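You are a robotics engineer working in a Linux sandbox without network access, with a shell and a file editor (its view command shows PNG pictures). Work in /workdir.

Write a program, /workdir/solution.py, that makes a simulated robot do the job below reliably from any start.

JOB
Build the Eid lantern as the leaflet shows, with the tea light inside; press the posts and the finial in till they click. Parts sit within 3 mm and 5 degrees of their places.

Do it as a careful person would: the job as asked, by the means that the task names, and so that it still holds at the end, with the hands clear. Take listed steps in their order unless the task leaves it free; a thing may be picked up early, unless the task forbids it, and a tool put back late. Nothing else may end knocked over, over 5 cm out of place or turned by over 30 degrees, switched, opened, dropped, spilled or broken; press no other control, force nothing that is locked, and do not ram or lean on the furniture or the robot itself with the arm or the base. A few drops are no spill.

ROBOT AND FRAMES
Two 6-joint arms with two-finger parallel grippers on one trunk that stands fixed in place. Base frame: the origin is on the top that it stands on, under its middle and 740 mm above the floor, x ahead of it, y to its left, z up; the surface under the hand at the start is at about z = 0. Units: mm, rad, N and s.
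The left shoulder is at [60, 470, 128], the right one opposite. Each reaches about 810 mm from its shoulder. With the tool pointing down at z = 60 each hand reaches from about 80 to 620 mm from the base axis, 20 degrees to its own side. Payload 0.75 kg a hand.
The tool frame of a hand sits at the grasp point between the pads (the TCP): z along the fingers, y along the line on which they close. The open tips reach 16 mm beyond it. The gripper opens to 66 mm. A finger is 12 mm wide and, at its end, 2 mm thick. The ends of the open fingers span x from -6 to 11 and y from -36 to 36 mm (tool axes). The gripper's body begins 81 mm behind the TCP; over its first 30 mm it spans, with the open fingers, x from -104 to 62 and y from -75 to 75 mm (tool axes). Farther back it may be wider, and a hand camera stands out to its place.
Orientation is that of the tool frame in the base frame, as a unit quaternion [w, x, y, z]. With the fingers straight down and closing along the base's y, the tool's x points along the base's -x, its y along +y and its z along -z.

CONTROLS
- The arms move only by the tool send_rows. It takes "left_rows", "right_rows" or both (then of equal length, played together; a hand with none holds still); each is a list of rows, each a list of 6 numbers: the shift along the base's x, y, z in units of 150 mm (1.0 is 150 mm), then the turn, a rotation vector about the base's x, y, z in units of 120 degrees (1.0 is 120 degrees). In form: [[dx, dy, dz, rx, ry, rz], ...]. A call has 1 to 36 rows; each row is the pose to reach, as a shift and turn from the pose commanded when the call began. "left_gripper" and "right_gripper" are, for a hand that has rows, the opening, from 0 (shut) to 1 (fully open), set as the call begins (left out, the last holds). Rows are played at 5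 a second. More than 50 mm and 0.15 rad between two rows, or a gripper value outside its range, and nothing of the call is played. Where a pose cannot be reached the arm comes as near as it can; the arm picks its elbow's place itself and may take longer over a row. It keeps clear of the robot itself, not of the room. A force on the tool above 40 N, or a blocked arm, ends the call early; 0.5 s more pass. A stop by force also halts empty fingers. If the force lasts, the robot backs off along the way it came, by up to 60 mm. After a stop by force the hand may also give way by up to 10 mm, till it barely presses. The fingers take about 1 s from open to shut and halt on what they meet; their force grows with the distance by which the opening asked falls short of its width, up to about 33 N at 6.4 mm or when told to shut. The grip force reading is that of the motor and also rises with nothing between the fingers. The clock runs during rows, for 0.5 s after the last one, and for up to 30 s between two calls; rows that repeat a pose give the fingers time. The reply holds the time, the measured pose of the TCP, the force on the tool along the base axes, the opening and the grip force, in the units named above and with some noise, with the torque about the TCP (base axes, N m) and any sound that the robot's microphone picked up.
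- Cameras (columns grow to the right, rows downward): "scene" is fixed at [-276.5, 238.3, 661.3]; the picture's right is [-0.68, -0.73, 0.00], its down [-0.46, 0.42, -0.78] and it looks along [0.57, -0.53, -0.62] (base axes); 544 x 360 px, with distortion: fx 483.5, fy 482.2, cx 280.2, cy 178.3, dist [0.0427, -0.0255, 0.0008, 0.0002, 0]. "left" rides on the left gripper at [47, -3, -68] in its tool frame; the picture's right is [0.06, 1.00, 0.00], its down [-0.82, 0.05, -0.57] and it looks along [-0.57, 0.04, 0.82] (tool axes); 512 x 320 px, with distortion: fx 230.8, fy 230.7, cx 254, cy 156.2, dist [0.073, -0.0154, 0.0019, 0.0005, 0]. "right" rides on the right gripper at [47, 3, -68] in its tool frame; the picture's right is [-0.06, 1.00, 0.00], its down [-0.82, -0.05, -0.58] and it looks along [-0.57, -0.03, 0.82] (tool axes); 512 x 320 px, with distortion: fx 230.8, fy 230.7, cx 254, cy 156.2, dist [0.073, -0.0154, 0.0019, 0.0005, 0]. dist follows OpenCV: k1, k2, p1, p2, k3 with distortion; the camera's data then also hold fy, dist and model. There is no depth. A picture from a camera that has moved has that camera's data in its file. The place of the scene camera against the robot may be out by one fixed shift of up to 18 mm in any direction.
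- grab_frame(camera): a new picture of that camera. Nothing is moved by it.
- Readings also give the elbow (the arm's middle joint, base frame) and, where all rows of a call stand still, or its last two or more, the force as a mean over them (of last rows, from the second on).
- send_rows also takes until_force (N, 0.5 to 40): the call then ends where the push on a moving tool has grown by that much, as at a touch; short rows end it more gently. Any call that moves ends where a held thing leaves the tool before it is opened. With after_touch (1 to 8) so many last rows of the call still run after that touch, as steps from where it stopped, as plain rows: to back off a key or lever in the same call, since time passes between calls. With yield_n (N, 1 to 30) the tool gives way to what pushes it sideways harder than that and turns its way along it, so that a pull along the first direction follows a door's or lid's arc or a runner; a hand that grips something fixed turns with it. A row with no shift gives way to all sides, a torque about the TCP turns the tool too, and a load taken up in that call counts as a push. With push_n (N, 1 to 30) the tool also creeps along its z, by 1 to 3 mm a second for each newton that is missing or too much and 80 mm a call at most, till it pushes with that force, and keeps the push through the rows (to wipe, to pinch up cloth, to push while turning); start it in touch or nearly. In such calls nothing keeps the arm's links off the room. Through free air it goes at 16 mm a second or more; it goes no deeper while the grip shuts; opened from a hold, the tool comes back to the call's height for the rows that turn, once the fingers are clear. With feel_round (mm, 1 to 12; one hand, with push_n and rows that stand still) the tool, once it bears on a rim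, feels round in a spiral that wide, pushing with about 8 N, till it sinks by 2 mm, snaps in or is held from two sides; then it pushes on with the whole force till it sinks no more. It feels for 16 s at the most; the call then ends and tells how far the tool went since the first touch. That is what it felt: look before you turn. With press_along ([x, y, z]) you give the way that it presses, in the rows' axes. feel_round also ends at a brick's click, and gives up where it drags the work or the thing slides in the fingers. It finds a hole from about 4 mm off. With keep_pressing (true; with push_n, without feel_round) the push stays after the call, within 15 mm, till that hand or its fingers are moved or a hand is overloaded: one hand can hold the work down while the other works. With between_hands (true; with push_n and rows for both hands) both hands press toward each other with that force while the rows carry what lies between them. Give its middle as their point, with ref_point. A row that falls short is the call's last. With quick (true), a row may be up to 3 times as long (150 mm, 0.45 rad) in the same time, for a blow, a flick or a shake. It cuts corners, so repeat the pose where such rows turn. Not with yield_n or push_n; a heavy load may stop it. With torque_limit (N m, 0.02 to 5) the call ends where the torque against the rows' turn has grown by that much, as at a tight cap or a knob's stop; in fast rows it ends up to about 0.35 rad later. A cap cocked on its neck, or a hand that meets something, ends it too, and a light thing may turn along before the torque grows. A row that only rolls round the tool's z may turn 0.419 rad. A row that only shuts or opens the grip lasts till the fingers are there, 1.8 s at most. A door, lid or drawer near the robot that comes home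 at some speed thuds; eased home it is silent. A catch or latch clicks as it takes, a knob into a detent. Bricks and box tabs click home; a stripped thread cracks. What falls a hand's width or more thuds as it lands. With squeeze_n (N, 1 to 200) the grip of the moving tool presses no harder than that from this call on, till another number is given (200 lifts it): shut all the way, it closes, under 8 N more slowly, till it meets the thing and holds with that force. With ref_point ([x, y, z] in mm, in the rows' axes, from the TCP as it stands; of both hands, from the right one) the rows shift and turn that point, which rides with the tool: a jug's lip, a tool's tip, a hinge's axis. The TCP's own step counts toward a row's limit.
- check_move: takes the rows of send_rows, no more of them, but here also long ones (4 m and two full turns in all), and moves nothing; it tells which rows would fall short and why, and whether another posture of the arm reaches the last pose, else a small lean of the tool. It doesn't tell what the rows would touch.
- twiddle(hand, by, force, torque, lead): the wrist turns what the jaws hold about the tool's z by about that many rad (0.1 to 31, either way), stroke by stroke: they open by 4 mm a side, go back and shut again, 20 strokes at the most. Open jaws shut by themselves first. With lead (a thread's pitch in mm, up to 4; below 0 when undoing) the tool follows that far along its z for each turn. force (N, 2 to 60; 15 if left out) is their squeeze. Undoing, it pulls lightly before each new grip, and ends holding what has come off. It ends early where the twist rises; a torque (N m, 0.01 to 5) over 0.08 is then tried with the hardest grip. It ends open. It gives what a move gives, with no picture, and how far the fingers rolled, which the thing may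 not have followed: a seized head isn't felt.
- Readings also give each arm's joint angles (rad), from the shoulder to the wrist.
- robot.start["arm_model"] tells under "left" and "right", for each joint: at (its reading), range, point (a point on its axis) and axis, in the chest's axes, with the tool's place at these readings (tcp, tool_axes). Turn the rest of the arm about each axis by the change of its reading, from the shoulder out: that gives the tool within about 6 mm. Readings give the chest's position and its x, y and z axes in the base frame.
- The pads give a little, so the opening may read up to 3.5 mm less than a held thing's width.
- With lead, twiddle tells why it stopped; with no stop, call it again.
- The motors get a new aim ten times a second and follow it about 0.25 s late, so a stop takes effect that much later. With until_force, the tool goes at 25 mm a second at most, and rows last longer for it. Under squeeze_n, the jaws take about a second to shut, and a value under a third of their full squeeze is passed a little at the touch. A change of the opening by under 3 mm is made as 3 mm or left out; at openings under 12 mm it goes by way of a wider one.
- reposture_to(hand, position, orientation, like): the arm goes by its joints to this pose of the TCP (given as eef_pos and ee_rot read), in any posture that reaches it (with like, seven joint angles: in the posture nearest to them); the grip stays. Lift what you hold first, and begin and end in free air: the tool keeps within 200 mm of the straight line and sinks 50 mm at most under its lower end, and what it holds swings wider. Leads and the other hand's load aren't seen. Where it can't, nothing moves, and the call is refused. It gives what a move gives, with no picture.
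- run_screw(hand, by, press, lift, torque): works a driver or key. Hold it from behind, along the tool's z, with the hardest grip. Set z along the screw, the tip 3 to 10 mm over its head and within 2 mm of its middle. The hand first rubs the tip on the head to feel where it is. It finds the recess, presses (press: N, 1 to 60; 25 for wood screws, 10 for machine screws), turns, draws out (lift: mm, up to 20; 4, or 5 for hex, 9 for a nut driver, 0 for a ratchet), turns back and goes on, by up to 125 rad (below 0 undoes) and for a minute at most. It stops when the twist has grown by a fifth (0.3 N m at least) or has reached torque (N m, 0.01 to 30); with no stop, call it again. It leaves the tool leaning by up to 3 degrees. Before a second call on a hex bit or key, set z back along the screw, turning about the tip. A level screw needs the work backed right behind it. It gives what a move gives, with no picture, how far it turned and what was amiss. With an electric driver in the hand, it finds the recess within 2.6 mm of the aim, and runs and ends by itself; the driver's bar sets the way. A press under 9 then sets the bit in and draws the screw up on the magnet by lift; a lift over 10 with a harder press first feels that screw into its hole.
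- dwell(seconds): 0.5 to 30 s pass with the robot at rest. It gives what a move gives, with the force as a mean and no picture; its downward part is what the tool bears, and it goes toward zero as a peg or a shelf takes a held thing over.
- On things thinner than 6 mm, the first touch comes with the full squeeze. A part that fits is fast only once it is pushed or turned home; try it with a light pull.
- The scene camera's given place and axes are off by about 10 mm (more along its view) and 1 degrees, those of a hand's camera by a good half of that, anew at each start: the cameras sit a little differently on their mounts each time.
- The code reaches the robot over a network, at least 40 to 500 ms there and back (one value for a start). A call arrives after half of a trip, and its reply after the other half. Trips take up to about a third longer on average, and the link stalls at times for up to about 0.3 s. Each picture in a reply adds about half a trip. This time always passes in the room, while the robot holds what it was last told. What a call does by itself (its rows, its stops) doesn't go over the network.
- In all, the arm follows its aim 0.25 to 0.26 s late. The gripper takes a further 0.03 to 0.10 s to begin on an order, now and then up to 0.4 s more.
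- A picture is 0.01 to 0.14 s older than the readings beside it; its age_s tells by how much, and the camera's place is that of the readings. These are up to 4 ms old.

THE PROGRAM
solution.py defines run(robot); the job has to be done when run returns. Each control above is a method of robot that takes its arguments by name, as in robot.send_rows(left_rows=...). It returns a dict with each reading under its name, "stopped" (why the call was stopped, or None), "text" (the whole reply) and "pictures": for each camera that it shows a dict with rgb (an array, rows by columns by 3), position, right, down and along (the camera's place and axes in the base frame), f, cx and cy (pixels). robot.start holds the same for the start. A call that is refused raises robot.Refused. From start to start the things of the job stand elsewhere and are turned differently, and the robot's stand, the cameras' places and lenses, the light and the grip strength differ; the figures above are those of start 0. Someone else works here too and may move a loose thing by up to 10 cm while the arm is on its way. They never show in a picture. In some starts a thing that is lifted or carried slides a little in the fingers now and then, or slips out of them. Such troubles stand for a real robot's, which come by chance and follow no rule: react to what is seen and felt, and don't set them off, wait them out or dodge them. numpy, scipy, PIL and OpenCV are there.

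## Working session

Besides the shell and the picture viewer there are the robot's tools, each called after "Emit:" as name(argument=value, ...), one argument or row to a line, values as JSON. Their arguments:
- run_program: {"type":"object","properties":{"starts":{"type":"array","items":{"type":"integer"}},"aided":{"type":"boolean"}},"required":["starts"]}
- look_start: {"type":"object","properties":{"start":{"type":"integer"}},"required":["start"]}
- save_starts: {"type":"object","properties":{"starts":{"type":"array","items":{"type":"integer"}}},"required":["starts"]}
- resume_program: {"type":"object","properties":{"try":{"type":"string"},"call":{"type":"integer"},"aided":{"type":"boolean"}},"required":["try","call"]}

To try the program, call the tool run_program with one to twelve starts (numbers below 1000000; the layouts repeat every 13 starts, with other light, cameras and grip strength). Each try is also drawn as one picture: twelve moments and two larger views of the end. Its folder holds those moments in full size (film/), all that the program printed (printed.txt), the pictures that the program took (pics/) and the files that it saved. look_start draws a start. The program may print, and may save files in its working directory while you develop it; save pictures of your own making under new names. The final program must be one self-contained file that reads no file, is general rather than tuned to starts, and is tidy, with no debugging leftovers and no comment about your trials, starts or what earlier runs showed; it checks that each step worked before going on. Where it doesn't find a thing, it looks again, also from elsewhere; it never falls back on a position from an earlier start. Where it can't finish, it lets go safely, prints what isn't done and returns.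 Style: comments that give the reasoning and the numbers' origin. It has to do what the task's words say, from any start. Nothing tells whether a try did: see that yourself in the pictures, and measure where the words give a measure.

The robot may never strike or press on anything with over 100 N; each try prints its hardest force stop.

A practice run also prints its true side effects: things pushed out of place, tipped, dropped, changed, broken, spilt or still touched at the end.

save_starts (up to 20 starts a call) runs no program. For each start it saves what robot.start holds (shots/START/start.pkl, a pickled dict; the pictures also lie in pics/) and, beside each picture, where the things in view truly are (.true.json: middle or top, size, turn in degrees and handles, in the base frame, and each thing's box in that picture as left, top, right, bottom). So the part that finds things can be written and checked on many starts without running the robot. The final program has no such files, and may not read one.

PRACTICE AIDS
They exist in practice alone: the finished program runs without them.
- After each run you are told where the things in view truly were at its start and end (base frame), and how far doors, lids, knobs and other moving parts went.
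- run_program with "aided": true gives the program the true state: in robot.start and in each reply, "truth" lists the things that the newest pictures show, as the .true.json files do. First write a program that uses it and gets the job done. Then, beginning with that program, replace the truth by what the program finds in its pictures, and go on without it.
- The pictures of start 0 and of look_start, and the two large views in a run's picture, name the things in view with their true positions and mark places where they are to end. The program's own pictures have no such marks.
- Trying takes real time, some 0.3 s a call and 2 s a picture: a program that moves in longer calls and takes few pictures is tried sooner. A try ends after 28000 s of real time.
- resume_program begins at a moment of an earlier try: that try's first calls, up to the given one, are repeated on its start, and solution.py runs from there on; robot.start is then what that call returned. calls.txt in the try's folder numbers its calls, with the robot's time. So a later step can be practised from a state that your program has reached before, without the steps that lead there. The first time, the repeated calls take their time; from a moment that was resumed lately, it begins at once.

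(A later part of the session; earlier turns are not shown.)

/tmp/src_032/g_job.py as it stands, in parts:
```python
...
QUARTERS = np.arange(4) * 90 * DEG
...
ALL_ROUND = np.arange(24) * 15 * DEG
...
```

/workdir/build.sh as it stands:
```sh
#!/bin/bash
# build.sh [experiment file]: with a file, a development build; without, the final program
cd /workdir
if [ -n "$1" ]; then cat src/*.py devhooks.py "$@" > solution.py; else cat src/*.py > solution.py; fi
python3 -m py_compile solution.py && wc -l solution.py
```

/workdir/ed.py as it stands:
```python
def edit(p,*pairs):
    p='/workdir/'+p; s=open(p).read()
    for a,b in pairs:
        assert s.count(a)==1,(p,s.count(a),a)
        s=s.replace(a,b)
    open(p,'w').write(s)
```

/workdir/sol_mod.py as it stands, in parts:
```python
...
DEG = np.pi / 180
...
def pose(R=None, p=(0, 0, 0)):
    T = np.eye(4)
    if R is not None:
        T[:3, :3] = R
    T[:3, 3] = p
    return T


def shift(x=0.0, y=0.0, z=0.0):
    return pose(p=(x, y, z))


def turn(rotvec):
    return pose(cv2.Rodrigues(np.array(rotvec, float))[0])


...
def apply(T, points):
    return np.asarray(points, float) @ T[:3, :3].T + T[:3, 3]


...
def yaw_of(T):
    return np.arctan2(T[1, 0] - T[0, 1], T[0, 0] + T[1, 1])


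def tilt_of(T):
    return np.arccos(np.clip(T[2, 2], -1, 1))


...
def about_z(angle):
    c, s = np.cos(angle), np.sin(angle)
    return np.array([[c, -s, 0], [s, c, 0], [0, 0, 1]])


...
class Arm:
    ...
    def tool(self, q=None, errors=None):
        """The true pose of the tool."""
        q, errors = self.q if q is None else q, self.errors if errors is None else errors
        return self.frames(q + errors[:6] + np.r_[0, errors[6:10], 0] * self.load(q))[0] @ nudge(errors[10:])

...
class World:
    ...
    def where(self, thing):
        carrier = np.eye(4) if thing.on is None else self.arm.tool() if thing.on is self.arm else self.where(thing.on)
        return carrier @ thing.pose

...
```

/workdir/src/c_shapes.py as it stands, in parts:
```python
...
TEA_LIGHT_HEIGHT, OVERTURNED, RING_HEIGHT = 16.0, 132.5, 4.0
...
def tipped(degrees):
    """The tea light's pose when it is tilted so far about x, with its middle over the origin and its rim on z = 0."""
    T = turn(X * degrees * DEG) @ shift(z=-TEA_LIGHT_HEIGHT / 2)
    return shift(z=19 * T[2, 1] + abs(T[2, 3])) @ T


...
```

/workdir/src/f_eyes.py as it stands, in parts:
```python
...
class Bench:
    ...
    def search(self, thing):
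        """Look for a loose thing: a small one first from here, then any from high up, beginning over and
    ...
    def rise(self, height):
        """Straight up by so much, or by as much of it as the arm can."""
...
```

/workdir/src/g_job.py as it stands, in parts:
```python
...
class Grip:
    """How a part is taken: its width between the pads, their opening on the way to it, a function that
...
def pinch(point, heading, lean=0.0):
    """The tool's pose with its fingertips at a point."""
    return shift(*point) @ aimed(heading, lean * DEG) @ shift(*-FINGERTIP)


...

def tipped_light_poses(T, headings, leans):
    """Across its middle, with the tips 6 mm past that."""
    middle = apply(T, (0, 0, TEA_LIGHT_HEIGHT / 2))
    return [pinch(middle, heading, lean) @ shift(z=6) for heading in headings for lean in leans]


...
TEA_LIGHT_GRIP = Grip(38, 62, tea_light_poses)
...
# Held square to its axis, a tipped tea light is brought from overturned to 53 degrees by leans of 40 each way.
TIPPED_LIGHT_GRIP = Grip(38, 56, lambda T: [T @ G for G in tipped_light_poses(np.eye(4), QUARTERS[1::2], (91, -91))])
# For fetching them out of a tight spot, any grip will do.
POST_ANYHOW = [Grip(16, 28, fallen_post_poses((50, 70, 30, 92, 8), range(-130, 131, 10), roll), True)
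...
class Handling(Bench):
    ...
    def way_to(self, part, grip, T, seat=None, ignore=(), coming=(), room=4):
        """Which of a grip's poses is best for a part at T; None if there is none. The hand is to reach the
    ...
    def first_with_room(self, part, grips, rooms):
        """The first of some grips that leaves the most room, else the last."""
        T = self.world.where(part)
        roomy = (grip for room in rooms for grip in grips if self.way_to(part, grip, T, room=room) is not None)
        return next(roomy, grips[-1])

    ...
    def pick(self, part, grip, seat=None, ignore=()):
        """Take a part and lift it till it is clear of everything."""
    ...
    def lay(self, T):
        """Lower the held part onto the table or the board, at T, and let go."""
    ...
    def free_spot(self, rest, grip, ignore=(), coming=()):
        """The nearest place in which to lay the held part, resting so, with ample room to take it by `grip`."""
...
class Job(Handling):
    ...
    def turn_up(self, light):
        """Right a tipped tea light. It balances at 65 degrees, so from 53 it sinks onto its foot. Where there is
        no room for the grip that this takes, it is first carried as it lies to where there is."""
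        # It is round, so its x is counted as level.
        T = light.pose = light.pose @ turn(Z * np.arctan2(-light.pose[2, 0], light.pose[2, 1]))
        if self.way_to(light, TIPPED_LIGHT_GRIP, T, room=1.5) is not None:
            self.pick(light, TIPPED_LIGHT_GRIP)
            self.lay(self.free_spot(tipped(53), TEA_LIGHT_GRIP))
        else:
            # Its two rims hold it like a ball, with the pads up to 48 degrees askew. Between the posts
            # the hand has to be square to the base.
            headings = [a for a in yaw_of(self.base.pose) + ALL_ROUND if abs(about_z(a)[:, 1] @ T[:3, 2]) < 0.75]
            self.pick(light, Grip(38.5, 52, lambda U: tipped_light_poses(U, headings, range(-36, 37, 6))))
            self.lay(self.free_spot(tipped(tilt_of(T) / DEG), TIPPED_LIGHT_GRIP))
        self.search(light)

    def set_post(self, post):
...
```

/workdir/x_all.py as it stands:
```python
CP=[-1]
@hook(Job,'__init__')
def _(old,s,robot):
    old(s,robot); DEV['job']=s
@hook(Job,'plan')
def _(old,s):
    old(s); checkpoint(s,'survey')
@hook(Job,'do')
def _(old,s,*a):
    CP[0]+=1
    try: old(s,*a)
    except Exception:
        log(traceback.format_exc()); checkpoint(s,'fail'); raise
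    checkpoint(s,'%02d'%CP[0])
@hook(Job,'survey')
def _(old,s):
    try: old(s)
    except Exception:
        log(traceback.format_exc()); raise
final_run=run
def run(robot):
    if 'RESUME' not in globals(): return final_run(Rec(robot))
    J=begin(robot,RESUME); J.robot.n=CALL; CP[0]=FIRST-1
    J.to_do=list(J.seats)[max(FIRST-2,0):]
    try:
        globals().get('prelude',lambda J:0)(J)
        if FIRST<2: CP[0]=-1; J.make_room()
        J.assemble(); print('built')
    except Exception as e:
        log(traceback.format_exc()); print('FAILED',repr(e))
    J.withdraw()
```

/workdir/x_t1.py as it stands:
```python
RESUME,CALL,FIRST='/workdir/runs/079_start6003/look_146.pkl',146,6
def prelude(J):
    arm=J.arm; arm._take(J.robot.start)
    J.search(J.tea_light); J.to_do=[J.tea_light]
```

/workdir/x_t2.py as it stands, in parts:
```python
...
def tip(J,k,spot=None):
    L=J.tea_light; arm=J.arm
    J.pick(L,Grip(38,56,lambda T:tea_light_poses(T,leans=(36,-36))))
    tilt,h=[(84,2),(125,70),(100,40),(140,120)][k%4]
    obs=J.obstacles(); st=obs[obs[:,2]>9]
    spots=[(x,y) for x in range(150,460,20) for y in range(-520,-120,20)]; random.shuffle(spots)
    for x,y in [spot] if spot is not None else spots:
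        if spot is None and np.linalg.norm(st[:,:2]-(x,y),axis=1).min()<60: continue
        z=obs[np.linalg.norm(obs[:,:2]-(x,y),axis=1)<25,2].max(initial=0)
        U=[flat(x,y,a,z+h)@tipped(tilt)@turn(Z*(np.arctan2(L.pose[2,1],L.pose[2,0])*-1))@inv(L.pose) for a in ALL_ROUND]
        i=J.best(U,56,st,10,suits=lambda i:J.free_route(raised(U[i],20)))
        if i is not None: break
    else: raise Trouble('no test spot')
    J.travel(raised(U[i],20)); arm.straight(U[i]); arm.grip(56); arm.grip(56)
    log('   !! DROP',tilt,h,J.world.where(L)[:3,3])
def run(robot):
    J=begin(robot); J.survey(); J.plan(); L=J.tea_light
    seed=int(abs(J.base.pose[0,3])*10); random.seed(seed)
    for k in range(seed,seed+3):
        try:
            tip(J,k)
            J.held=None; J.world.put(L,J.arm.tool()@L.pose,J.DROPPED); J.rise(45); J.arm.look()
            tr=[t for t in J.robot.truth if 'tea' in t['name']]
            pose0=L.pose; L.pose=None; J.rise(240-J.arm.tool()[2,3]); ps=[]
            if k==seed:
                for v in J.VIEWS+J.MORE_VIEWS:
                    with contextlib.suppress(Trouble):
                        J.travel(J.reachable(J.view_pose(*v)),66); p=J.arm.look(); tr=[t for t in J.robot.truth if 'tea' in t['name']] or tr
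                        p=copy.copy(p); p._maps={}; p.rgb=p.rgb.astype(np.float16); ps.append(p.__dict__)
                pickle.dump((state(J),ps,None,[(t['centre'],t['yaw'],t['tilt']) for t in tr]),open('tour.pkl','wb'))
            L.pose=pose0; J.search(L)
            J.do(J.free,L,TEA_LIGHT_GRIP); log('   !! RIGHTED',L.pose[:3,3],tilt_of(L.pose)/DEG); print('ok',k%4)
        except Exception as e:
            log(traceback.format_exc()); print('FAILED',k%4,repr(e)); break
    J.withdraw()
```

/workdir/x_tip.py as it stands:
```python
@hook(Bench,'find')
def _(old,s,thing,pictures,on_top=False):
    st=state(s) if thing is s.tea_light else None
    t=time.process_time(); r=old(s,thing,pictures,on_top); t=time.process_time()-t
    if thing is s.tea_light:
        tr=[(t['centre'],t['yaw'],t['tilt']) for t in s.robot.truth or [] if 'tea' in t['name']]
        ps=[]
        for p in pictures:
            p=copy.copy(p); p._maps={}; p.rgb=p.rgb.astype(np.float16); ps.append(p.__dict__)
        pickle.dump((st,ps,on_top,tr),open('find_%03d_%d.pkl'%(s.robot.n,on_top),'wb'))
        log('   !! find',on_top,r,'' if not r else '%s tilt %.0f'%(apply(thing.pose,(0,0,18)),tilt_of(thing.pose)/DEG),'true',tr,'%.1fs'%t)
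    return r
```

View /tmp/c1.png

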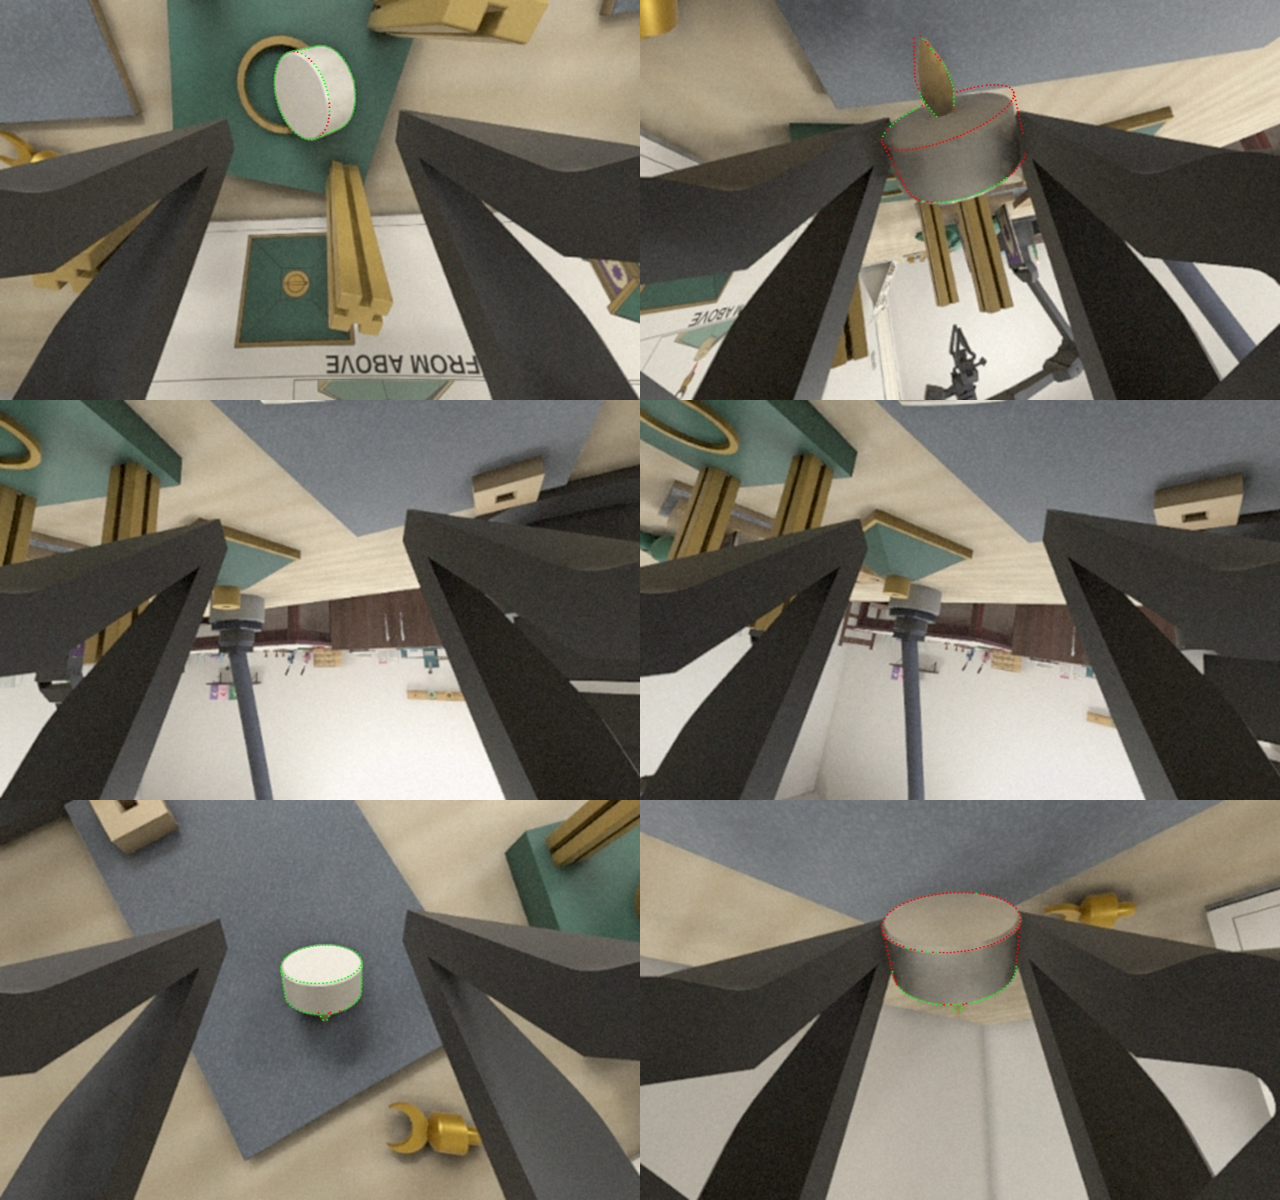

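```bash
cd /workdir && cat ed.py && python3 - <<'E'
from ed import edit
edit('src/g_job.py',
('''def tipped_light_poses(T, headings, leans):
    """Across its middle, with the tips 6 mm past that."""
    middle = apply(T, (0, 0, TEA_LIGHT_HEIGHT / 2))
    return [pinch(middle, heading, lean) @ shift(z=6) for heading in headings for lean in leans]
''','''def tipped_light_poses(T, heading=None):
    """Across its middle, with the tips 6 mm past that. Without a heading the hand is square to its axis,
    with the camera on the side of its foot; from the flame's side it would look over an overturned one."""
    square = [(np.arctan2(T[1, 2], T[0, 2]), 90 - tilt_of(T) / DEG)]
    aims = square if heading is None else [(heading, lean) for lean in range(-36, 25, 6)]
    return [pinch(apply(T, (0, 0, TEA_LIGHT_HEIGHT / 2)), *aim) @ shift(z=6) for aim in aims]
'''),
('''TIPPED_LIGHT_GRIP = Grip(38, 56, lambda T: [T @ G for G in tipped_light_poses(np.eye(4), QUARTERS[1::2], (91, -91))])
''','''TIPPED_LIGHT_GRIP = Grip(38, 56, tipped_light_poses)
'''),
('''        # It is round, so its x is counted as level.
        T = light.pose = light.pose @ turn(Z * np.arctan2(-light.pose[2, 0], light.pose[2, 1]))
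        if self.way_to(light, TIPPED_LIGHT_GRIP, T, room=1.5) is not None:
            self.pick(light, TIPPED_LIGHT_GRIP)
            self.lay(self.free_spot(tipped(53), TEA_LIGHT_GRIP))
        else:
            # Its two rims hold it like a ball, with the pads up to 48 degrees askew. Between the posts
            # the hand has to be square to the base.
            headings = [a for a in yaw_of(self.base.pose) + ALL_ROUND if abs(about_z(a)[:, 1] @ T[:3, 2]) < 0.75]
            self.pick(light, Grip(38.5, 52, lambda U: tipped_light_poses(U, headings, range(-36, 37, 6))))
            self.lay(self.free_spot(tipped(tilt_of(T) / DEG), TIPPED_LIGHT_GRIP))
        self.search(light)
''','''        # Between the posts the hand has to be square to the base, so the pads may meet the light askew.
        # Its two rims then hold it like a ball, the better the less askew it is.
        headings = sorted(yaw_of(self.base.pose) + ALL_ROUND, key=lambda a: abs(about_z(a)[:, 1] @ light.pose[:3, 2]))
        askew = [Grip(38.5, 52, lambda T, a=a: tipped_light_poses(T, a)) for a in headings]
        grip = self.first_with_room(light, [TIPPED_LIGHT_GRIP] + askew, (1.5, 0))
        self.pick(light, grip)
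        # It is round, so its x is counted as level.
        T = self.world.where(light)
        light.pose = light.pose @ turn(Z * np.arctan2(-T[2, 0], T[2, 1]))
        if grip in askew:
            self.lay(self.free_spot(tipped(tilt_of(T) / DEG), TIPPED_LIGHT_GRIP))
        else:
            self.lay(self.free_spot(tipped(53), TEA_LIGHT_GRIP))
        self.search(light)
'''))
E
awk 'length>120' src/*.py; ./build.sh x_all.py x_tip.py x_t1.py
```

```text
def edit(p,*pairs):
    p='/workdir/'+p; s=open(p).read()
    for a,b in pairs:
        assert s.count(a)==1,(p,s.count(a),a)
        s=s.replace(a,b)
    open(p,'w').write(s)
2429 solution.py
```

Emit:
resume_program(
  try="079_start6003",
  call=146,
  aided=true,
)

```text
start 6003: the program ran to its end; ended at 340 s after 77 calls; force stops 0; side effects: none; picture: runs/085_start6003/film.png
truly, at the start (base frame, mm): lantern base middle [386.0, -207.0, 11.0], turned 75.0 degrees; green lantern panel middle [336.0, 7.0, 57.0], turned -86.0 degrees; purple lantern panel middle [302.0, 5.0, 57.0], turned -86.0 degrees; purple lantern panel middle [234.0, -1.0, 57.0], turned -86.0 degrees; green lantern panel middle [268.0, 2.0, 57.0], turned -86.0 degrees; battery tea light middle [245.0, -347.0, 26.0], turned -134.0 degrees; lantern roof middle [190.0, -162.0, 31.0], turned 107.0 degrees; lantern post middle [126.0, 19.0, 65.0], turned -86.0 degrees; lantern post middle [131.0, -37.0, 65.0], turned -86.0 degrees; lantern post middle [181.0, 23.0, 65.0], turned -86.0 degrees; lantern post middle [186.0, -33.0, 65.0], turned -86.0 degrees; crescent finial middle [424.0, -365.0, 9.0], turned -32.0 degrees; lantern parts rack middle [223.0, -2.0, 11.0], turned -86.0 degrees; lantern parts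 board middle [285.0, -377.0, 10.0], turned -88.0 degrees; green t-shirt middle [254.0, 258.0, 23.0], its own corners (two of the hem, then the upper outer ends) [[165.0, 238.0, 2.0], [235.0, 179.0, 15.0], [309.0, 170.0, 11.0], [219.0, 359.0, 1.0]], the middle of its top edge [361.0, 225.0, 14.0], 24% lying open; lantern leaflet middle [571.0, -110.0, 133.0], turned -90.0 degrees
truly, at the end (base frame, mm): lantern base middle [384.0, -210.0, 11.0], turned 75.0 degrees; green lantern panel middle [334.0, 7.0, 56.0], turned -85.0 degrees; purple lantern panel middle [300.0, 4.0, 56.0], turned -85.0 degrees; purple lantern panel middle [234.0, -1.0, 57.0], turned -85.0 degrees; green lantern panel middle [268.0, 1.0, 57.0], turned -85.0 degrees; battery tea light middle [384.0, -210.0, 36.0], turned 31.0 degrees; lantern roof middle [190.0, -162.0, 31.0], turned 107.0 degrees; lantern post middle [332.0, -240.0, 62.0], turned -105.0 degrees; lantern post middle [354.0, -158.0, 62.0], turned -106.0 degrees; lantern post middle [413.0, -261.0, 62.0], turned -105.0 degrees; lantern post middle [435.0, -180.0, 62.0], turned -105.0 degrees; crescent finial middle [424.0, -365.0, 9.0], turned -32.0 degrees; lantern leaflet middle [571.0, -110.0, 133.0], turned -90.0 degrees; lantern parts board middle [285.0, -376.0, 10.0], turned -88.0 degrees; green t-shirt middle [254.0, 258.0, 23.0], its own corners (two of the hem, then the upper outer ends) [[165.0, 238.0, 2.0], [235.0, 179.0, 15.0], [309.0, 170.0, 11.0], [219.0, 359.0, 1.0]], the middle of its top edge [361.0, 225.0, 14.0], 24% lying open; lantern parts rack middle [223.0, -2.0, 11.0], turned -85.0 degrees
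built
```

```bash
cd /workdir && cut -c1-200 runs/085_start6003/log.txt | grep -v ' inch ' | head -90
```

```text
146   !! SEARCH tea light
   !! find False False  true [([384.0, -187.0, 31.0], 79.0, 133)] 2.4s
   !! find True True [ 383.95 -190.55   29.38] tilt 133 true [([384.0, -187.0, 31.0], 79.0, 133)] 0.7s
   found tea light [ 385.04 -203.66   41.66    2.16 -162.23  -70.33]
   grip for tea light 15 [ 385.04 -203.66   41.66]
148  228.4 travel   tool [ 378.1 -193.6  102.1] F [-0.1  0.4  1.4] o51.6  
149   look tea li 0.87/105 s2.2   -> tool [ 378.  -193.6  102. ]
150  229.9 straight tool [ 378.6 -193.7   62.3] F [0.3 0.7 0.5] o51.6  
151   look tea li 0.83/144 s1.6   -> tool [ 378.6 -193.1   62.1]
152  231.2 straight tool [ 379.9 -193.7   54.3] F [0.1 0.  1.3] o51.6  
159  238.5 relax    tool [ 380.2 -196.    44.7] F [ 0.2 -0.2  1.9] o51.6  
160  240.5 grip     tool [ 380.3 -195.9   44.9] F [-0.1 -0.2  0.3] o37.4  
161  242.3 straight held [-1.9   9.92 64.54] [129.45  19.58  11.3 ] F [ 0.3 -0.6 -1.4] o37.4  
162  251.6 travel   held [   8.04 -133.94   57.79] [124.78  42.64  19.85] F [-0.4  1.   0.9] o35.1  
163   !! SLIDE tea light [ 0.64  0.31 -1.39  1.65 -1.39  4.82]
163   look tea li 0.89/152 s0.3  grip [ 0.04  0.02 -0.16  0.1  -0.13  0.1 ] -> held [   6.92 -133.33   59.25] [123.82  36.62  18.28]
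164  253.4 straight held [   7.3  -134.09   41.65] [124.96  42.53  19.75] F [0.  0.8 1.7] o35.1  
170  259.9 relax    held [   6.48 -134.03   31.13] [125.24  42.43  19.87] F [-1.2 -1.3  1.1] o34.8  
171  261.4 grip     held [   6.32 -134.2    31.35] [125.14  42.48  19.72] F [-1.5 -0.4  0.1] o45.8  
172  263.2 rise     tool [ 361.4 -350.9   75.8] F [-0.3 -0.6 -0.8] o45.8  
172   !! SEARCH tea light
   !! find False True [ 357.59 -357.17   18.83] tilt 133 true [([359.0, -354.0, 21.0], -79.0, 132)] 1.0s
   found tea light [ 352.35 -345.15   31.16  134.45    8.71   19.8 ]
   grip for tea light 0 [ 352.35 -345.15   31.16]
174  267.5 travel   tool [ 358.7 -357.5   87.3] F [ 0.4 -0.1 -0.2] o56.0  
175   look tea li 0.89/94 s0.7   -> tool [ 358.3 -357.4   87.1]
176  269.0 straight tool [ 358.2 -357.1   47.8] F [0.8 0.5 1.2] o56.0  
177   look tea li 0.82/130 s1.7   -> tool [ 357.7 -356.6   47.8]
178  270.2 straight tool [ 357.8 -355.9   34.5] F [ 1.  -0.2  1.4] o56.0  
181  274.7 grip     tool [ 357.3 -357.5   27.5] F [0.  0.  1.4] o36.0  
182  276.7 straight held [   3.78 -136.65   51.8 ] [112.28 -74.25 -17.79] F [ 0.2 -0.6 -1.4] o36.0  
183  283.2 travel   held [  14.2  -145.44   48.2 ] [51.12 17.5  35.12] F [ 1.9 -0.2 -0.2] o36.0  
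184   look tea li 0.43/163 s0.7 MISSING ['tea light'] grip [0. 0. 0. 0. 0. 0.] -> held [  14.19 -144.87   48.14] [51.11 17.65 35.02]
184   look tea li 0.43/163 s0.7 MISSING ['tea light'] grip [0. 0. 0. 0. 0. 0.] -> held [  14.19 -144.87   48.14] [51.11 17.65 35.02]
185  285.4 straight held [  13.85 -145.21   31.46] [50.98 17.66 35.04] F [ 1.3 -1.   1.5] o36.0  
193  293.8 relax    held [  13.28 -143.55   21.01] [50.14 17.71 34.99] F [-0.5  0.4  1.4] o36.0  
194  295.2 grip     held [  13.28 -143.55   21.01] [50.14 17.71 34.99] F [0.1 0.2 0.4] o47.0  
195  297.0 rise     tool [ 355.1 -349.9   78. ] F [ 0.1  0.  -2. ] o47.0  
195   !! SEARCH tea light
   !! find False True [ 357.03 -352.71   24.73] tilt 1 true [([360.0, -351.0, 26.0], -58.0, 0)] 0.9s
   found tea light [ 357.04 -352.88    6.74   -0.56   -0.04   -0.  ]
197  303.6 travel   tool [ 360.6 -352.1   84.5] F [-1.   0.6  1.6] o62.1  
198   look tea li 0.96/114 s1.2   -> tool [ 360.  -351.8   84.5]
199  305.7 straight tool [ 361.2 -355.    45.3] F [ 0.3 -0.3  0.5] o62.1  
200   look tea li 0.98/161 s1.6   -> tool [ 360.9 -354.6   45.2]
201  306.9 straight tool [ 361.5 -354.1   32.1] F [0.5 0.2 1.5] o62.1  
204  311.4 grip     tool [ 359.8 -353.9   23.6] F [0.4 0.5 1.9] o36.0  
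205  313.2 straight held [  13.06 -143.2    28.3 ] [-0.07 -0.09 15.58] F [ 0.5  0.4 -2. ] o36.0  
206  320.0 travel   held [-0.58 -0.63 44.21] [ 0.1  -0.02  0.34] F [0.8 0.6 1.8] o36.0  
207   look base 0.99/142 post 0.98/64 post 1.00/51 post 1.00/1 tea li 0.74/188 s1.1  grip [-0.09  0.01  0.05  0.06  0.65  0.01] -> held [-0.28 -0.18 44.45] [0.12 0.71 0.13]
208  322.5 straight held [ 0.3   0.25 30.73] [-0.16  0.41  0.13] F [0.1 0.5 0.6] o36.0  
209   look base 0.98/142 post 1.00/51 post 0.95/42 tea li 0.80/187 s1.2  grip [ 0.07 -0.02 -0.1   0.   -0.15  0.05] -> held [ 0.11  0.27 30.71] [-0.12  0.23  0.12]
216  330.8 push     held [ 0.09 -0.09 19.21] [-0.1   0.1   0.08] F [0.6 0.2 8.2] o36.0  
217   look base 0.98/140 post 1.00/42 post 0.89/35 tea li 0.67/182 s3.0  grip [-1.91 -0.2   2.21  0.03 -0.03 -0.  ] -> held [ 0.4   2.06 16.95] [-0.16  0.19  0.01]
218  333.1 relax    held [ 0.3   1.93 17.17] [-0.18  0.25  0.02] F [-0.6 -0.7  0.6] o36.0  
219  334.5 grip     held [ 0.8   2.1  17.36] [-0.25  0.16  0.02] F [-0.2  0.   0.2] o44.9  
220  336.4 rise     tool [ 383.8 -211.2   80.9] F [ 1.  -0.4 -1.8] o44.9  
221  337.4 travel   tool [ 384.  -211.1   85.2] F [ 0.3  0.5 -1.3] o44.9  
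222   look base 0.99/125 post 0.99/138 post 1.00/43 post 0.78/107 tea li 0.80/127 s1.9   -> tool [ 383.9 -211.1   85. ]
  seated tea light [ 0.42  0.12  0.01 -0.3  -0.49 -0.  ]
== checkpoint 06 call 222 t 337.4
223  340.1 rise     tool [ 383.2 -211.2  165.8] F [-0.2 -1.2 -1.6] o44.9  
```

```bash
cd /workdir && python3 - <<'E'
from ed import edit
edit('x_t2.py',("turn(Z*(np.arctan2(L.pose[2,1],L.pose[2,0])*-1))","turn(Z*(np.pi/2-np.arctan2(-L.pose[2,1],-L.pose[2,0])))"),
("""            pose0=L.pose; L.pose=None; J.rise(240-J.arm.tool()[2,3]); ps=[]
            if k==seed:
""","""            pose0=L.pose; L.pose=None; J.rise(240-J.arm.tool()[2,3]); ps=[]
            if 0:
"""))
E
./build.sh x_all.py x_tip.py x_t2.py
```

```text
2461 solution.py
```

Emit:
run_program(
  starts=[14,15,16,17,19,20],
  aided=true,
)

```text
start 14: the program ran to its end; ended at 61 s after 32 calls; force stops 0; side effects: none; picture: runs/086_start14/film.png
truly, at the start (base frame, mm): lantern base middle [344.0, -171.0, 11.0], turned -43.0 degrees; green lantern panel middle [431.0, 12.0, 57.0], turned -87.0 degrees; purple lantern panel middle [397.0, 10.0, 57.0], turned -87.0 degrees; purple lantern panel middle [329.0, 5.0, 57.0], turned -87.0 degrees; green lantern panel middle [363.0, 7.0, 57.0], turned -87.0 degrees; battery tea light middle [475.0, -136.0, 18.0], turned -58.0 degrees; lantern roof middle [409.0, -403.0, 37.0], turned -2.0 degrees; lantern post middle [222.0, 27.0, 65.0], turned -87.0 degrees; lantern post middle [225.0, -29.0, 65.0], turned -87.0 degrees; lantern post middle [277.0, 30.0, 65.0], turned -87.0 degrees; lantern post middle [280.0, -26.0, 65.0], turned -87.0 degrees; crescent finial middle [302.0, -471.0, 17.0], turned 158.0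 degrees; lantern parts rack middle [318.0, 5.0, 11.0], turned -87.0 degrees; green t-shirt middle [304.0, 208.0, 23.0], its own corners (two of the hem, then the upper outer ends) [[215.0, 188.0, 2.0], [285.0, 129.0, 15.0], [359.0, 120.0, 11.0], [269.0, 309.0, 1.0]], the middle of its top edge [411.0, 175.0, 14.0], 24% lying open; lantern parts board middle [288.0, -455.0, 10.0], turned -88.0 degrees; lantern leaflet middle [618.0, -236.0, 133.0], turned -90.0 degrees
truly, at the end (base frame, mm): lantern base middle [344.0, -171.0, 11.0], turned -43.0 degrees; green lantern panel middle [431.0, 12.0, 57.0], turned -87.0 degrees; purple lantern panel middle [397.0, 10.0, 57.0], turned -87.0 degrees; purple lantern panel middle [329.0, 5.0, 57.0], turned -87.0 degrees; green lantern panel middle [363.0, 7.0, 57.0], turned -87.0 degrees; battery tea light middle [474.0, -134.0, 18.0], turned -59.0 degrees; lantern roof middle [409.0, -403.0, 37.0], turned -2.0 degrees; lantern post middle [222.0, 27.0, 65.0], turned -87.0 degrees; lantern post middle [225.0, -29.0, 65.0], turned -87.0 degrees; lantern post middle [277.0, 30.0, 65.0], turned -87.0 degrees; lantern post middle [280.0, -26.0, 65.0], turned -87.0 degrees; crescent finial middle [302.0, -471.0, 17.0], turned 158.0 degrees; lantern leaflet middle [618.0, -236.0, 133.0], turned -90.0 degrees; lantern parts rack middle [318.0, 5.0, 11.0], turned -87.0 degrees; green t-shirt middle [304.0, 208.0, 23.0], its own corners (two of the hem, then the upper outer ends) [[215.0, 188.0, 2.0], [285.0, 129.0, 15.0], [359.0, 120.0, 11.0], [269.0, 309.0, 1.0]], the middle of its top edge [411.0, 175.0, 14.0], 24% lying open; lantern parts board middle [288.0, -455.0, 10.0], turned -88.0 degrees
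FAILED 1 Trouble('no test spot')

start 15: the program ran to its end; ended at 329 s after 168 calls; force stops 0; side effects: none; picture: runs/086_start15/film.png
truly, at the start (base frame, mm): lantern base middle [330.0, -213.0, 11.0], turned 171.0 degrees; green lantern panel middle [420.0, 38.0, 57.0], turned -67.0 degrees; purple lantern panel middle [389.0, 25.0, 57.0], turned -67.0 degrees; purple lantern panel middle [326.0, -2.0, 57.0], turned -67.0 degrees; green lantern panel middle [357.0, 11.0, 57.0], turned -67.0 degrees; battery tea light middle [229.0, -354.0, 26.0], turned -151.0 degrees; lantern roof middle [423.0, -448.0, 39.0], turned 1.0 degrees; lantern post middle [218.0, -18.0, 65.0], turned -67.0 degrees; lantern post middle [240.0, -69.0, 65.0], turned -67.0 degrees; lantern post middle [269.0, 4.0, 65.0], turned -67.0 degrees; lantern post middle [291.0, -48.0, 65.0], turned -67.0 degrees; crescent finial middle [151.0, -272.0, 9.0], turned 148.0 degrees; lantern parts board middle [322.0, -439.0, 10.0], turned -98.0 degrees; green t-shirt middle [304.0, 208.0, 23.0], its own corners (two of the hem, then the upper outer ends) [[215.0, 188.0, 2.0], [285.0, 129.0, 15.0], [359.0, 120.0, 11.0], [269.0, 309.0, 1.0]], the middle of its top edge [411.0, 175.0, 14.0], 24% lying open; lantern leaflet middle [619.0, -220.0, 133.0], turned -90.0 degrees
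truly, at the end (base frame, mm): lantern base middle [330.0, -213.0, 11.0], turned 171.0 degrees; green lantern panel middle [420.0, 38.0, 57.0], turned -67.0 degrees; purple lantern panel middle [389.0, 25.0, 57.0], turned -67.0 degrees; purple lantern panel middle [326.0, -2.0, 57.0], turned -67.0 degrees; green lantern panel middle [357.0, 11.0, 57.0], turned -67.0 degrees; battery tea light middle [450.0, -324.0, 18.0], turned -90.0 degrees; lantern roof middle [423.0, -448.0, 39.0], turned 1.0 degrees; lantern post middle [218.0, -18.0, 65.0], turned -67.0 degrees; lantern post middle [240.0, -69.0, 65.0], turned -67.0 degrees; lantern post middle [269.0, 4.0, 65.0], turned -67.0 degrees; lantern post middle [291.0, -48.0, 65.0], turned -67.0 degrees; crescent finial middle [151.0, -272.0, 9.0], turned 148.0 degrees; lantern leaflet middle [623.0, -219.0, 133.0], turned -89.0 degrees; lantern parts board middle [322.0, -439.0, 10.0], turned -98.0 degrees; green t-shirt middle [304.0, 208.0, 23.0], its own corners (two of the hem, then the upper outer ends) [[215.0, 188.0, 2.0], [285.0, 129.0, 15.0], [359.0, 120.0, 11.0], [269.0, 309.0, 1.0]], the middle of its top edge [411.0, 175.0, 14.0], 24% lying open; lantern parts rack middle [316.0, -6.0, 11.0], turned -67.0 degrees
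ok 1
ok 2
FAILED 3 Trouble('no test spot')

start 16: the program ran to its end; ended at 232 s after 118 calls; force stops 0; side effects: none; picture: runs/086_start16/film.png
truly, at the start (base frame, mm): lantern base middle [425.0, -204.0, 11.0], turned 83.0 degrees; green lantern panel middle [356.0, 36.0, 57.0], turned -66.0 degrees; purple lantern panel middle [325.0, 22.0, 57.0], turned -66.0 degrees; purple lantern panel middle [263.0, -6.0, 57.0], turned -66.0 degrees; green lantern panel middle [294.0, 8.0, 57.0], turned -66.0 degrees; battery tea light middle [200.0, -519.0, 18.0], turned -153.0 degrees; lantern roof middle [191.0, -316.0, 37.0], turned -117.0 degrees; lantern post middle [155.0, -24.0, 65.0], turned -66.0 degrees; lantern post middle [178.0, -75.0, 65.0], turned -66.0 degrees; lantern post middle [205.0, -1.0, 65.0], turned -66.0 degrees; lantern post middle [228.0, -52.0, 65.0], turned -66.0 degrees; crescent finial middle [311.0, -223.0, 9.0], turned -28.0 degrees; lantern parts board middle [289.0, -397.0, 10.0], turned -93.0 degrees; green t-shirt middle [304.0, 208.0, 23.0], its own corners (two of the hem, then the upper outer ends) [[215.0, 188.0, 2.0], [285.0, 129.0, 15.0], [359.0, 120.0, 11.0], [269.0, 309.0, 1.0]], the middle of its top edge [411.0, 175.0, 14.0], 24% lying open; lantern leaflet middle [619.0, -220.0, 133.0], turned -90.0 degrees; lantern parts rack middle [253.0, -10.0, 11.0], turned -66.0 degrees
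truly, at the end (base frame, mm): lantern base middle [425.0, -204.0, 11.0], turned 83.0 degrees; green lantern panel middle [356.0, 36.0, 57.0], turned -66.0 degrees; purple lantern panel middle [325.0, 22.0, 57.0], turned -66.0 degrees; purple lantern panel middle [263.0, -6.0, 57.0], turned -66.0 degrees; green lantern panel middle [294.0, 8.0, 57.0], turned -66.0 degrees; battery tea light middle [455.0, -460.0, 18.0], turned 40.0 degrees; lantern roof middle [191.0, -316.0, 37.0], turned -117.0 degrees; lantern post middle [155.0, -24.0, 65.0], turned -66.0 degrees; lantern post middle [178.0, -75.0, 65.0], turned -66.0 degrees; lantern post middle [205.0, -1.0, 65.0], turned -66.0 degrees; lantern post middle [228.0, -52.0, 65.0], turned -66.0 degrees; crescent finial middle [311.0, -223.0, 9.0], turned -28.0 degrees; lantern parts board middle [289.0, -397.0, 10.0], turned -93.0 degrees; lantern leaflet middle [619.0, -220.0, 133.0], turned -90.0 degrees; green t-shirt middle [304.0, 208.0, 23.0], its own corners (two of the hem, then the upper outer ends) [[215.0, 188.0, 2.0], [285.0, 129.0, 15.0], [359.0, 120.0, 11.0], [269.0, 309.0, 1.0]], the middle of its top edge [411.0, 175.0, 14.0], 24% lying open
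ok 2
ok 3
ok 0

start 17: the program ran to its end; ended at 645 s after 492 calls; force stops 0; side effects: none; picture: runs/086_start17/film.png
truly, at the start (base frame, mm): lantern base middle [281.0, -191.0, 11.0], turned 177.0 degrees; green lantern panel middle [462.0, -46.0, 57.0], turned -96.0 degrees; purple lantern panel middle [428.0, -43.0, 57.0], turned -96.0 degrees; purple lantern panel middle [360.0, -36.0, 57.0], turned -96.0 degrees; green lantern panel middle [394.0, -40.0, 57.0], turned -96.0 degrees; battery tea light middle [349.0, -537.0, 18.0], turned -109.0 degrees; lantern roof middle [376.0, -325.0, 39.0], turned -88.0 degrees; lantern post middle [258.0, 2.0, 65.0], turned -96.0 degrees; lantern post middle [252.0, -54.0, 65.0], turned -96.0 degrees; lantern post middle [312.0, -4.0, 65.0], turned -96.0 degrees; lantern post middle [307.0, -59.0, 65.0], turned -96.0 degrees; crescent finial middle [203.0, -482.0, 9.0], turned 40.0 degrees; lantern parts board middle [325.0, -405.0, 10.0], turned -90.0 degrees; green t-shirt middle [304.0, 208.0, 23.0], its own corners (two of the hem, then the upper outer ends) [[215.0, 188.0, 2.0], [285.0, 129.0, 15.0], [359.0, 120.0, 11.0], [269.0, 309.0, 1.0]], the middle of its top edge [411.0, 175.0, 14.0], 24% lying open; lantern leaflet middle [612.0, -211.0, 133.0], turned -92.0 degrees; lantern parts rack middle [349.0, -35.0, 11.0], turned -96.0 degrees
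truly, at the end (base frame, mm): lantern base middle [281.0, -191.0, 11.0], turned 177.0 degrees; green lantern panel middle [462.0, -46.0, 57.0], turned -96.0 degrees; purple lantern panel middle [428.0, -43.0, 57.0], turned -96.0 degrees; purple lantern panel middle [360.0, -36.0, 57.0], turned -96.0 degrees; green lantern panel middle [394.0, -40.0, 57.0], turned -96.0 degrees; battery tea light middle [245.0, 106.0, 18.0], turned -125.0 degrees; lantern roof middle [376.0, -325.0, 39.0], turned -88.0 degrees; lantern post middle [258.0, 2.0, 65.0], turned -96.0 degrees; lantern post middle [252.0, -54.0, 65.0], turned -96.0 degrees; lantern post middle [312.0, -4.0, 65.0], turned -96.0 degrees; lantern post middle [307.0, -59.0, 65.0], turned -96.0 degrees; lantern parts board middle [325.0, -405.0, 10.0], turned -90.0 degrees; green t-shirt middle [304.0, 208.0, 23.0], its own corners (two of the hem, then the upper outer ends) [[215.0, 188.0, 2.0], [285.0, 129.0, 15.0], [359.0, 120.0, 11.0], [269.0, 309.0, 1.0]], the middle of its top edge [411.0, 175.0, 14.0], 24% lying open; lantern parts rack middle [349.0, -35.0, 11.0], turned -96.0 degrees
ok 0
ok 1
FAILED 2 Lost('the part has left the fingers')

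start 19: the program ran to its end; ended at 380 s after 464 calls; force stops 0; side effects: none; picture: runs/086_start19/film.png
truly, at the start (base frame, mm): lantern base middle [338.0, -187.0, 11.0], turned -96.0 degrees; green lantern panel middle [402.0, 19.0, 57.0], turned -95.0 degrees; purple lantern panel middle [368.0, 22.0, 57.0], turned -95.0 degrees; purple lantern panel middle [300.0, 28.0, 57.0], turned -95.0 degrees; green lantern panel middle [334.0, 25.0, 57.0], turned -95.0 degrees; battery tea light middle [145.0, -158.0, 18.0], turned 165.0 degrees; lantern roof middle [319.0, -487.0, 37.0], turned -119.0 degrees; lantern post middle [198.0, 65.0, 65.0], turned -95.0 degrees; lantern post middle [193.0, 10.0, 65.0], turned -95.0 degrees; lantern post middle [252.0, 60.0, 65.0], turned -95.0 degrees; lantern post middle [247.0, 5.0, 65.0], turned -95.0 degrees; crescent finial middle [353.0, -373.0, 17.0], turned -174.0 degrees; lantern parts board middle [280.0, -383.0, 10.0], turned -113.0 degrees; lantern leaflet middle [587.0, -236.0, 133.0], turned -90.0 degrees; green t-shirt middle [304.0, 258.0, 23.0], its own corners (two of the hem, then the upper outer ends) [[215.0, 238.0, 2.0], [285.0, 179.0, 15.0], [359.0, 170.0, 11.0], [269.0, 359.0, 1.0]], the middle of its top edge [411.0, 225.0, 14.0], 24% lying open
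truly, at the end (base frame, mm): lantern base middle [338.0, -187.0, 11.0], turned -96.0 degrees; green lantern panel middle [402.0, 19.0, 57.0], turned -95.0 degrees; purple lantern panel middle [368.0, 22.0, 57.0], turned -95.0 degrees; purple lantern panel middle [300.0, 28.0, 57.0], turned -95.0 degrees; green lantern panel middle [334.0, 25.0, 57.0], turned -95.0 degrees; battery tea light middle [199.0, -196.0, 18.0], turned -175.0 degrees; lantern roof middle [319.0, -487.0, 37.0], turned -119.0 degrees; lantern post middle [198.0, 65.0, 65.0], turned -95.0 degrees; lantern post middle [193.0, 10.0, 65.0], turned -95.0 degrees; lantern post middle [252.0, 60.0, 65.0], turned -95.0 degrees; lantern post middle [247.0, 5.0, 65.0], turned -95.0 degrees; crescent finial middle [353.0, -373.0, 17.0], turned -174.0 degrees; green t-shirt middle [304.0, 258.0, 23.0], its own corners (two of the hem, then the upper outer ends) [[215.0, 238.0, 2.0], [285.0, 179.0, 15.0], [359.0, 170.0, 11.0], [269.0, 359.0, 1.0]], the middle of its top edge [411.0, 225.0, 14.0], 24% lying open; lantern parts board middle [280.0, -383.0, 10.0], turned -113.0 degrees; lantern parts rack middle [290.0, 29.0, 11.0], turned -95.0 degrees; lantern leaflet middle [587.0, -236.0, 133.0], turned -90.0 degrees
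ok 1
ok 2
FAILED 3 Lost('the part has left the fingers')

start 20: the program ran to its end; ended at 252 s after 162 calls; force stops 0; side effects: none; picture: runs/086_start20/film.png
truly, at the start (base frame, mm): lantern base middle [372.0, -252.0, 11.0], turned 140.0 degrees; green lantern panel middle [381.0, -18.0, 57.0], turned -94.0 degrees; purple lantern panel middle [347.0, -16.0, 57.0], turned -94.0 degrees; purple lantern panel middle [279.0, -11.0, 57.0], turned -94.0 degrees; green lantern panel middle [313.0, -13.0, 57.0], turned -94.0 degrees; battery tea light middle [127.0, -339.0, 18.0], turned 2.0 degrees; lantern roof middle [384.0, -474.0, 39.0], turned 73.0 degrees; lantern post middle [175.0, 24.0, 65.0], turned -94.0 degrees; lantern post middle [172.0, -32.0, 65.0], turned -94.0 degrees; lantern post middle [230.0, 20.0, 65.0], turned -94.0 degrees; lantern post middle [226.0, -36.0, 65.0], turned -94.0 degrees; crescent finial middle [233.0, -281.0, 9.0], turned -175.0 degrees; lantern parts rack middle [268.0, -10.0, 11.0], turned -94.0 degrees; lantern parts board middle [313.0, -444.0, 10.0], turned -92.0 degrees; green t-shirt middle [304.0, 208.0, 23.0], its own corners (two of the hem, then the upper outer ends) [[215.0, 188.0, 2.0], [285.0, 129.0, 15.0], [359.0, 120.0, 11.0], [269.0, 309.0, 1.0]], the middle of its top edge [411.0, 175.0, 14.0], 24% lying open; lantern leaflet middle [584.0, -268.0, 133.0], turned -91.0 degrees
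truly, at the end (base frame, mm): lantern base middle [372.0, -252.0, 11.0], turned 140.0 degrees; green lantern panel middle [381.0, -18.0, 57.0], turned -94.0 degrees; purple lantern panel middle [347.0, -16.0, 57.0], turned -94.0 degrees; purple lantern panel middle [279.0, -11.0, 57.0], turned -94.0 degrees; green lantern panel middle [313.0, -13.0, 57.0], turned -94.0 degrees; battery tea light middle [283.0, -429.0, 26.0], turned -123.0 degrees; lantern roof middle [384.0, -474.0, 39.0], turned 73.0 degrees; lantern post middle [175.0, 24.0, 65.0], turned -94.0 degrees; lantern post middle [172.0, -32.0, 65.0], turned -94.0 degrees; lantern post middle [230.0, 20.0, 65.0], turned -94.0 degrees; lantern post middle [226.0, -36.0, 65.0], turned -94.0 degrees; crescent finial middle [233.0, -281.0, 9.0], turned -175.0 degrees; lantern parts board middle [313.0, -444.0, 10.0], turned -92.0 degrees; green t-shirt middle [304.0, 208.0, 23.0], its own corners (two of the hem, then the upper outer ends) [[215.0, 188.0, 2.0], [285.0, 129.0, 15.0], [359.0, 120.0, 11.0], [269.0, 309.0, 1.0]], the middle of its top edge [411.0, 175.0, 14.0], 24% lying open; lantern leaflet middle [584.0, -268.0, 133.0], turned -91.0 degrees; lantern parts rack middle [268.0, -10.0, 11.0], turned -94.0 degrees
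ok 3
ok 0
ok 1
```

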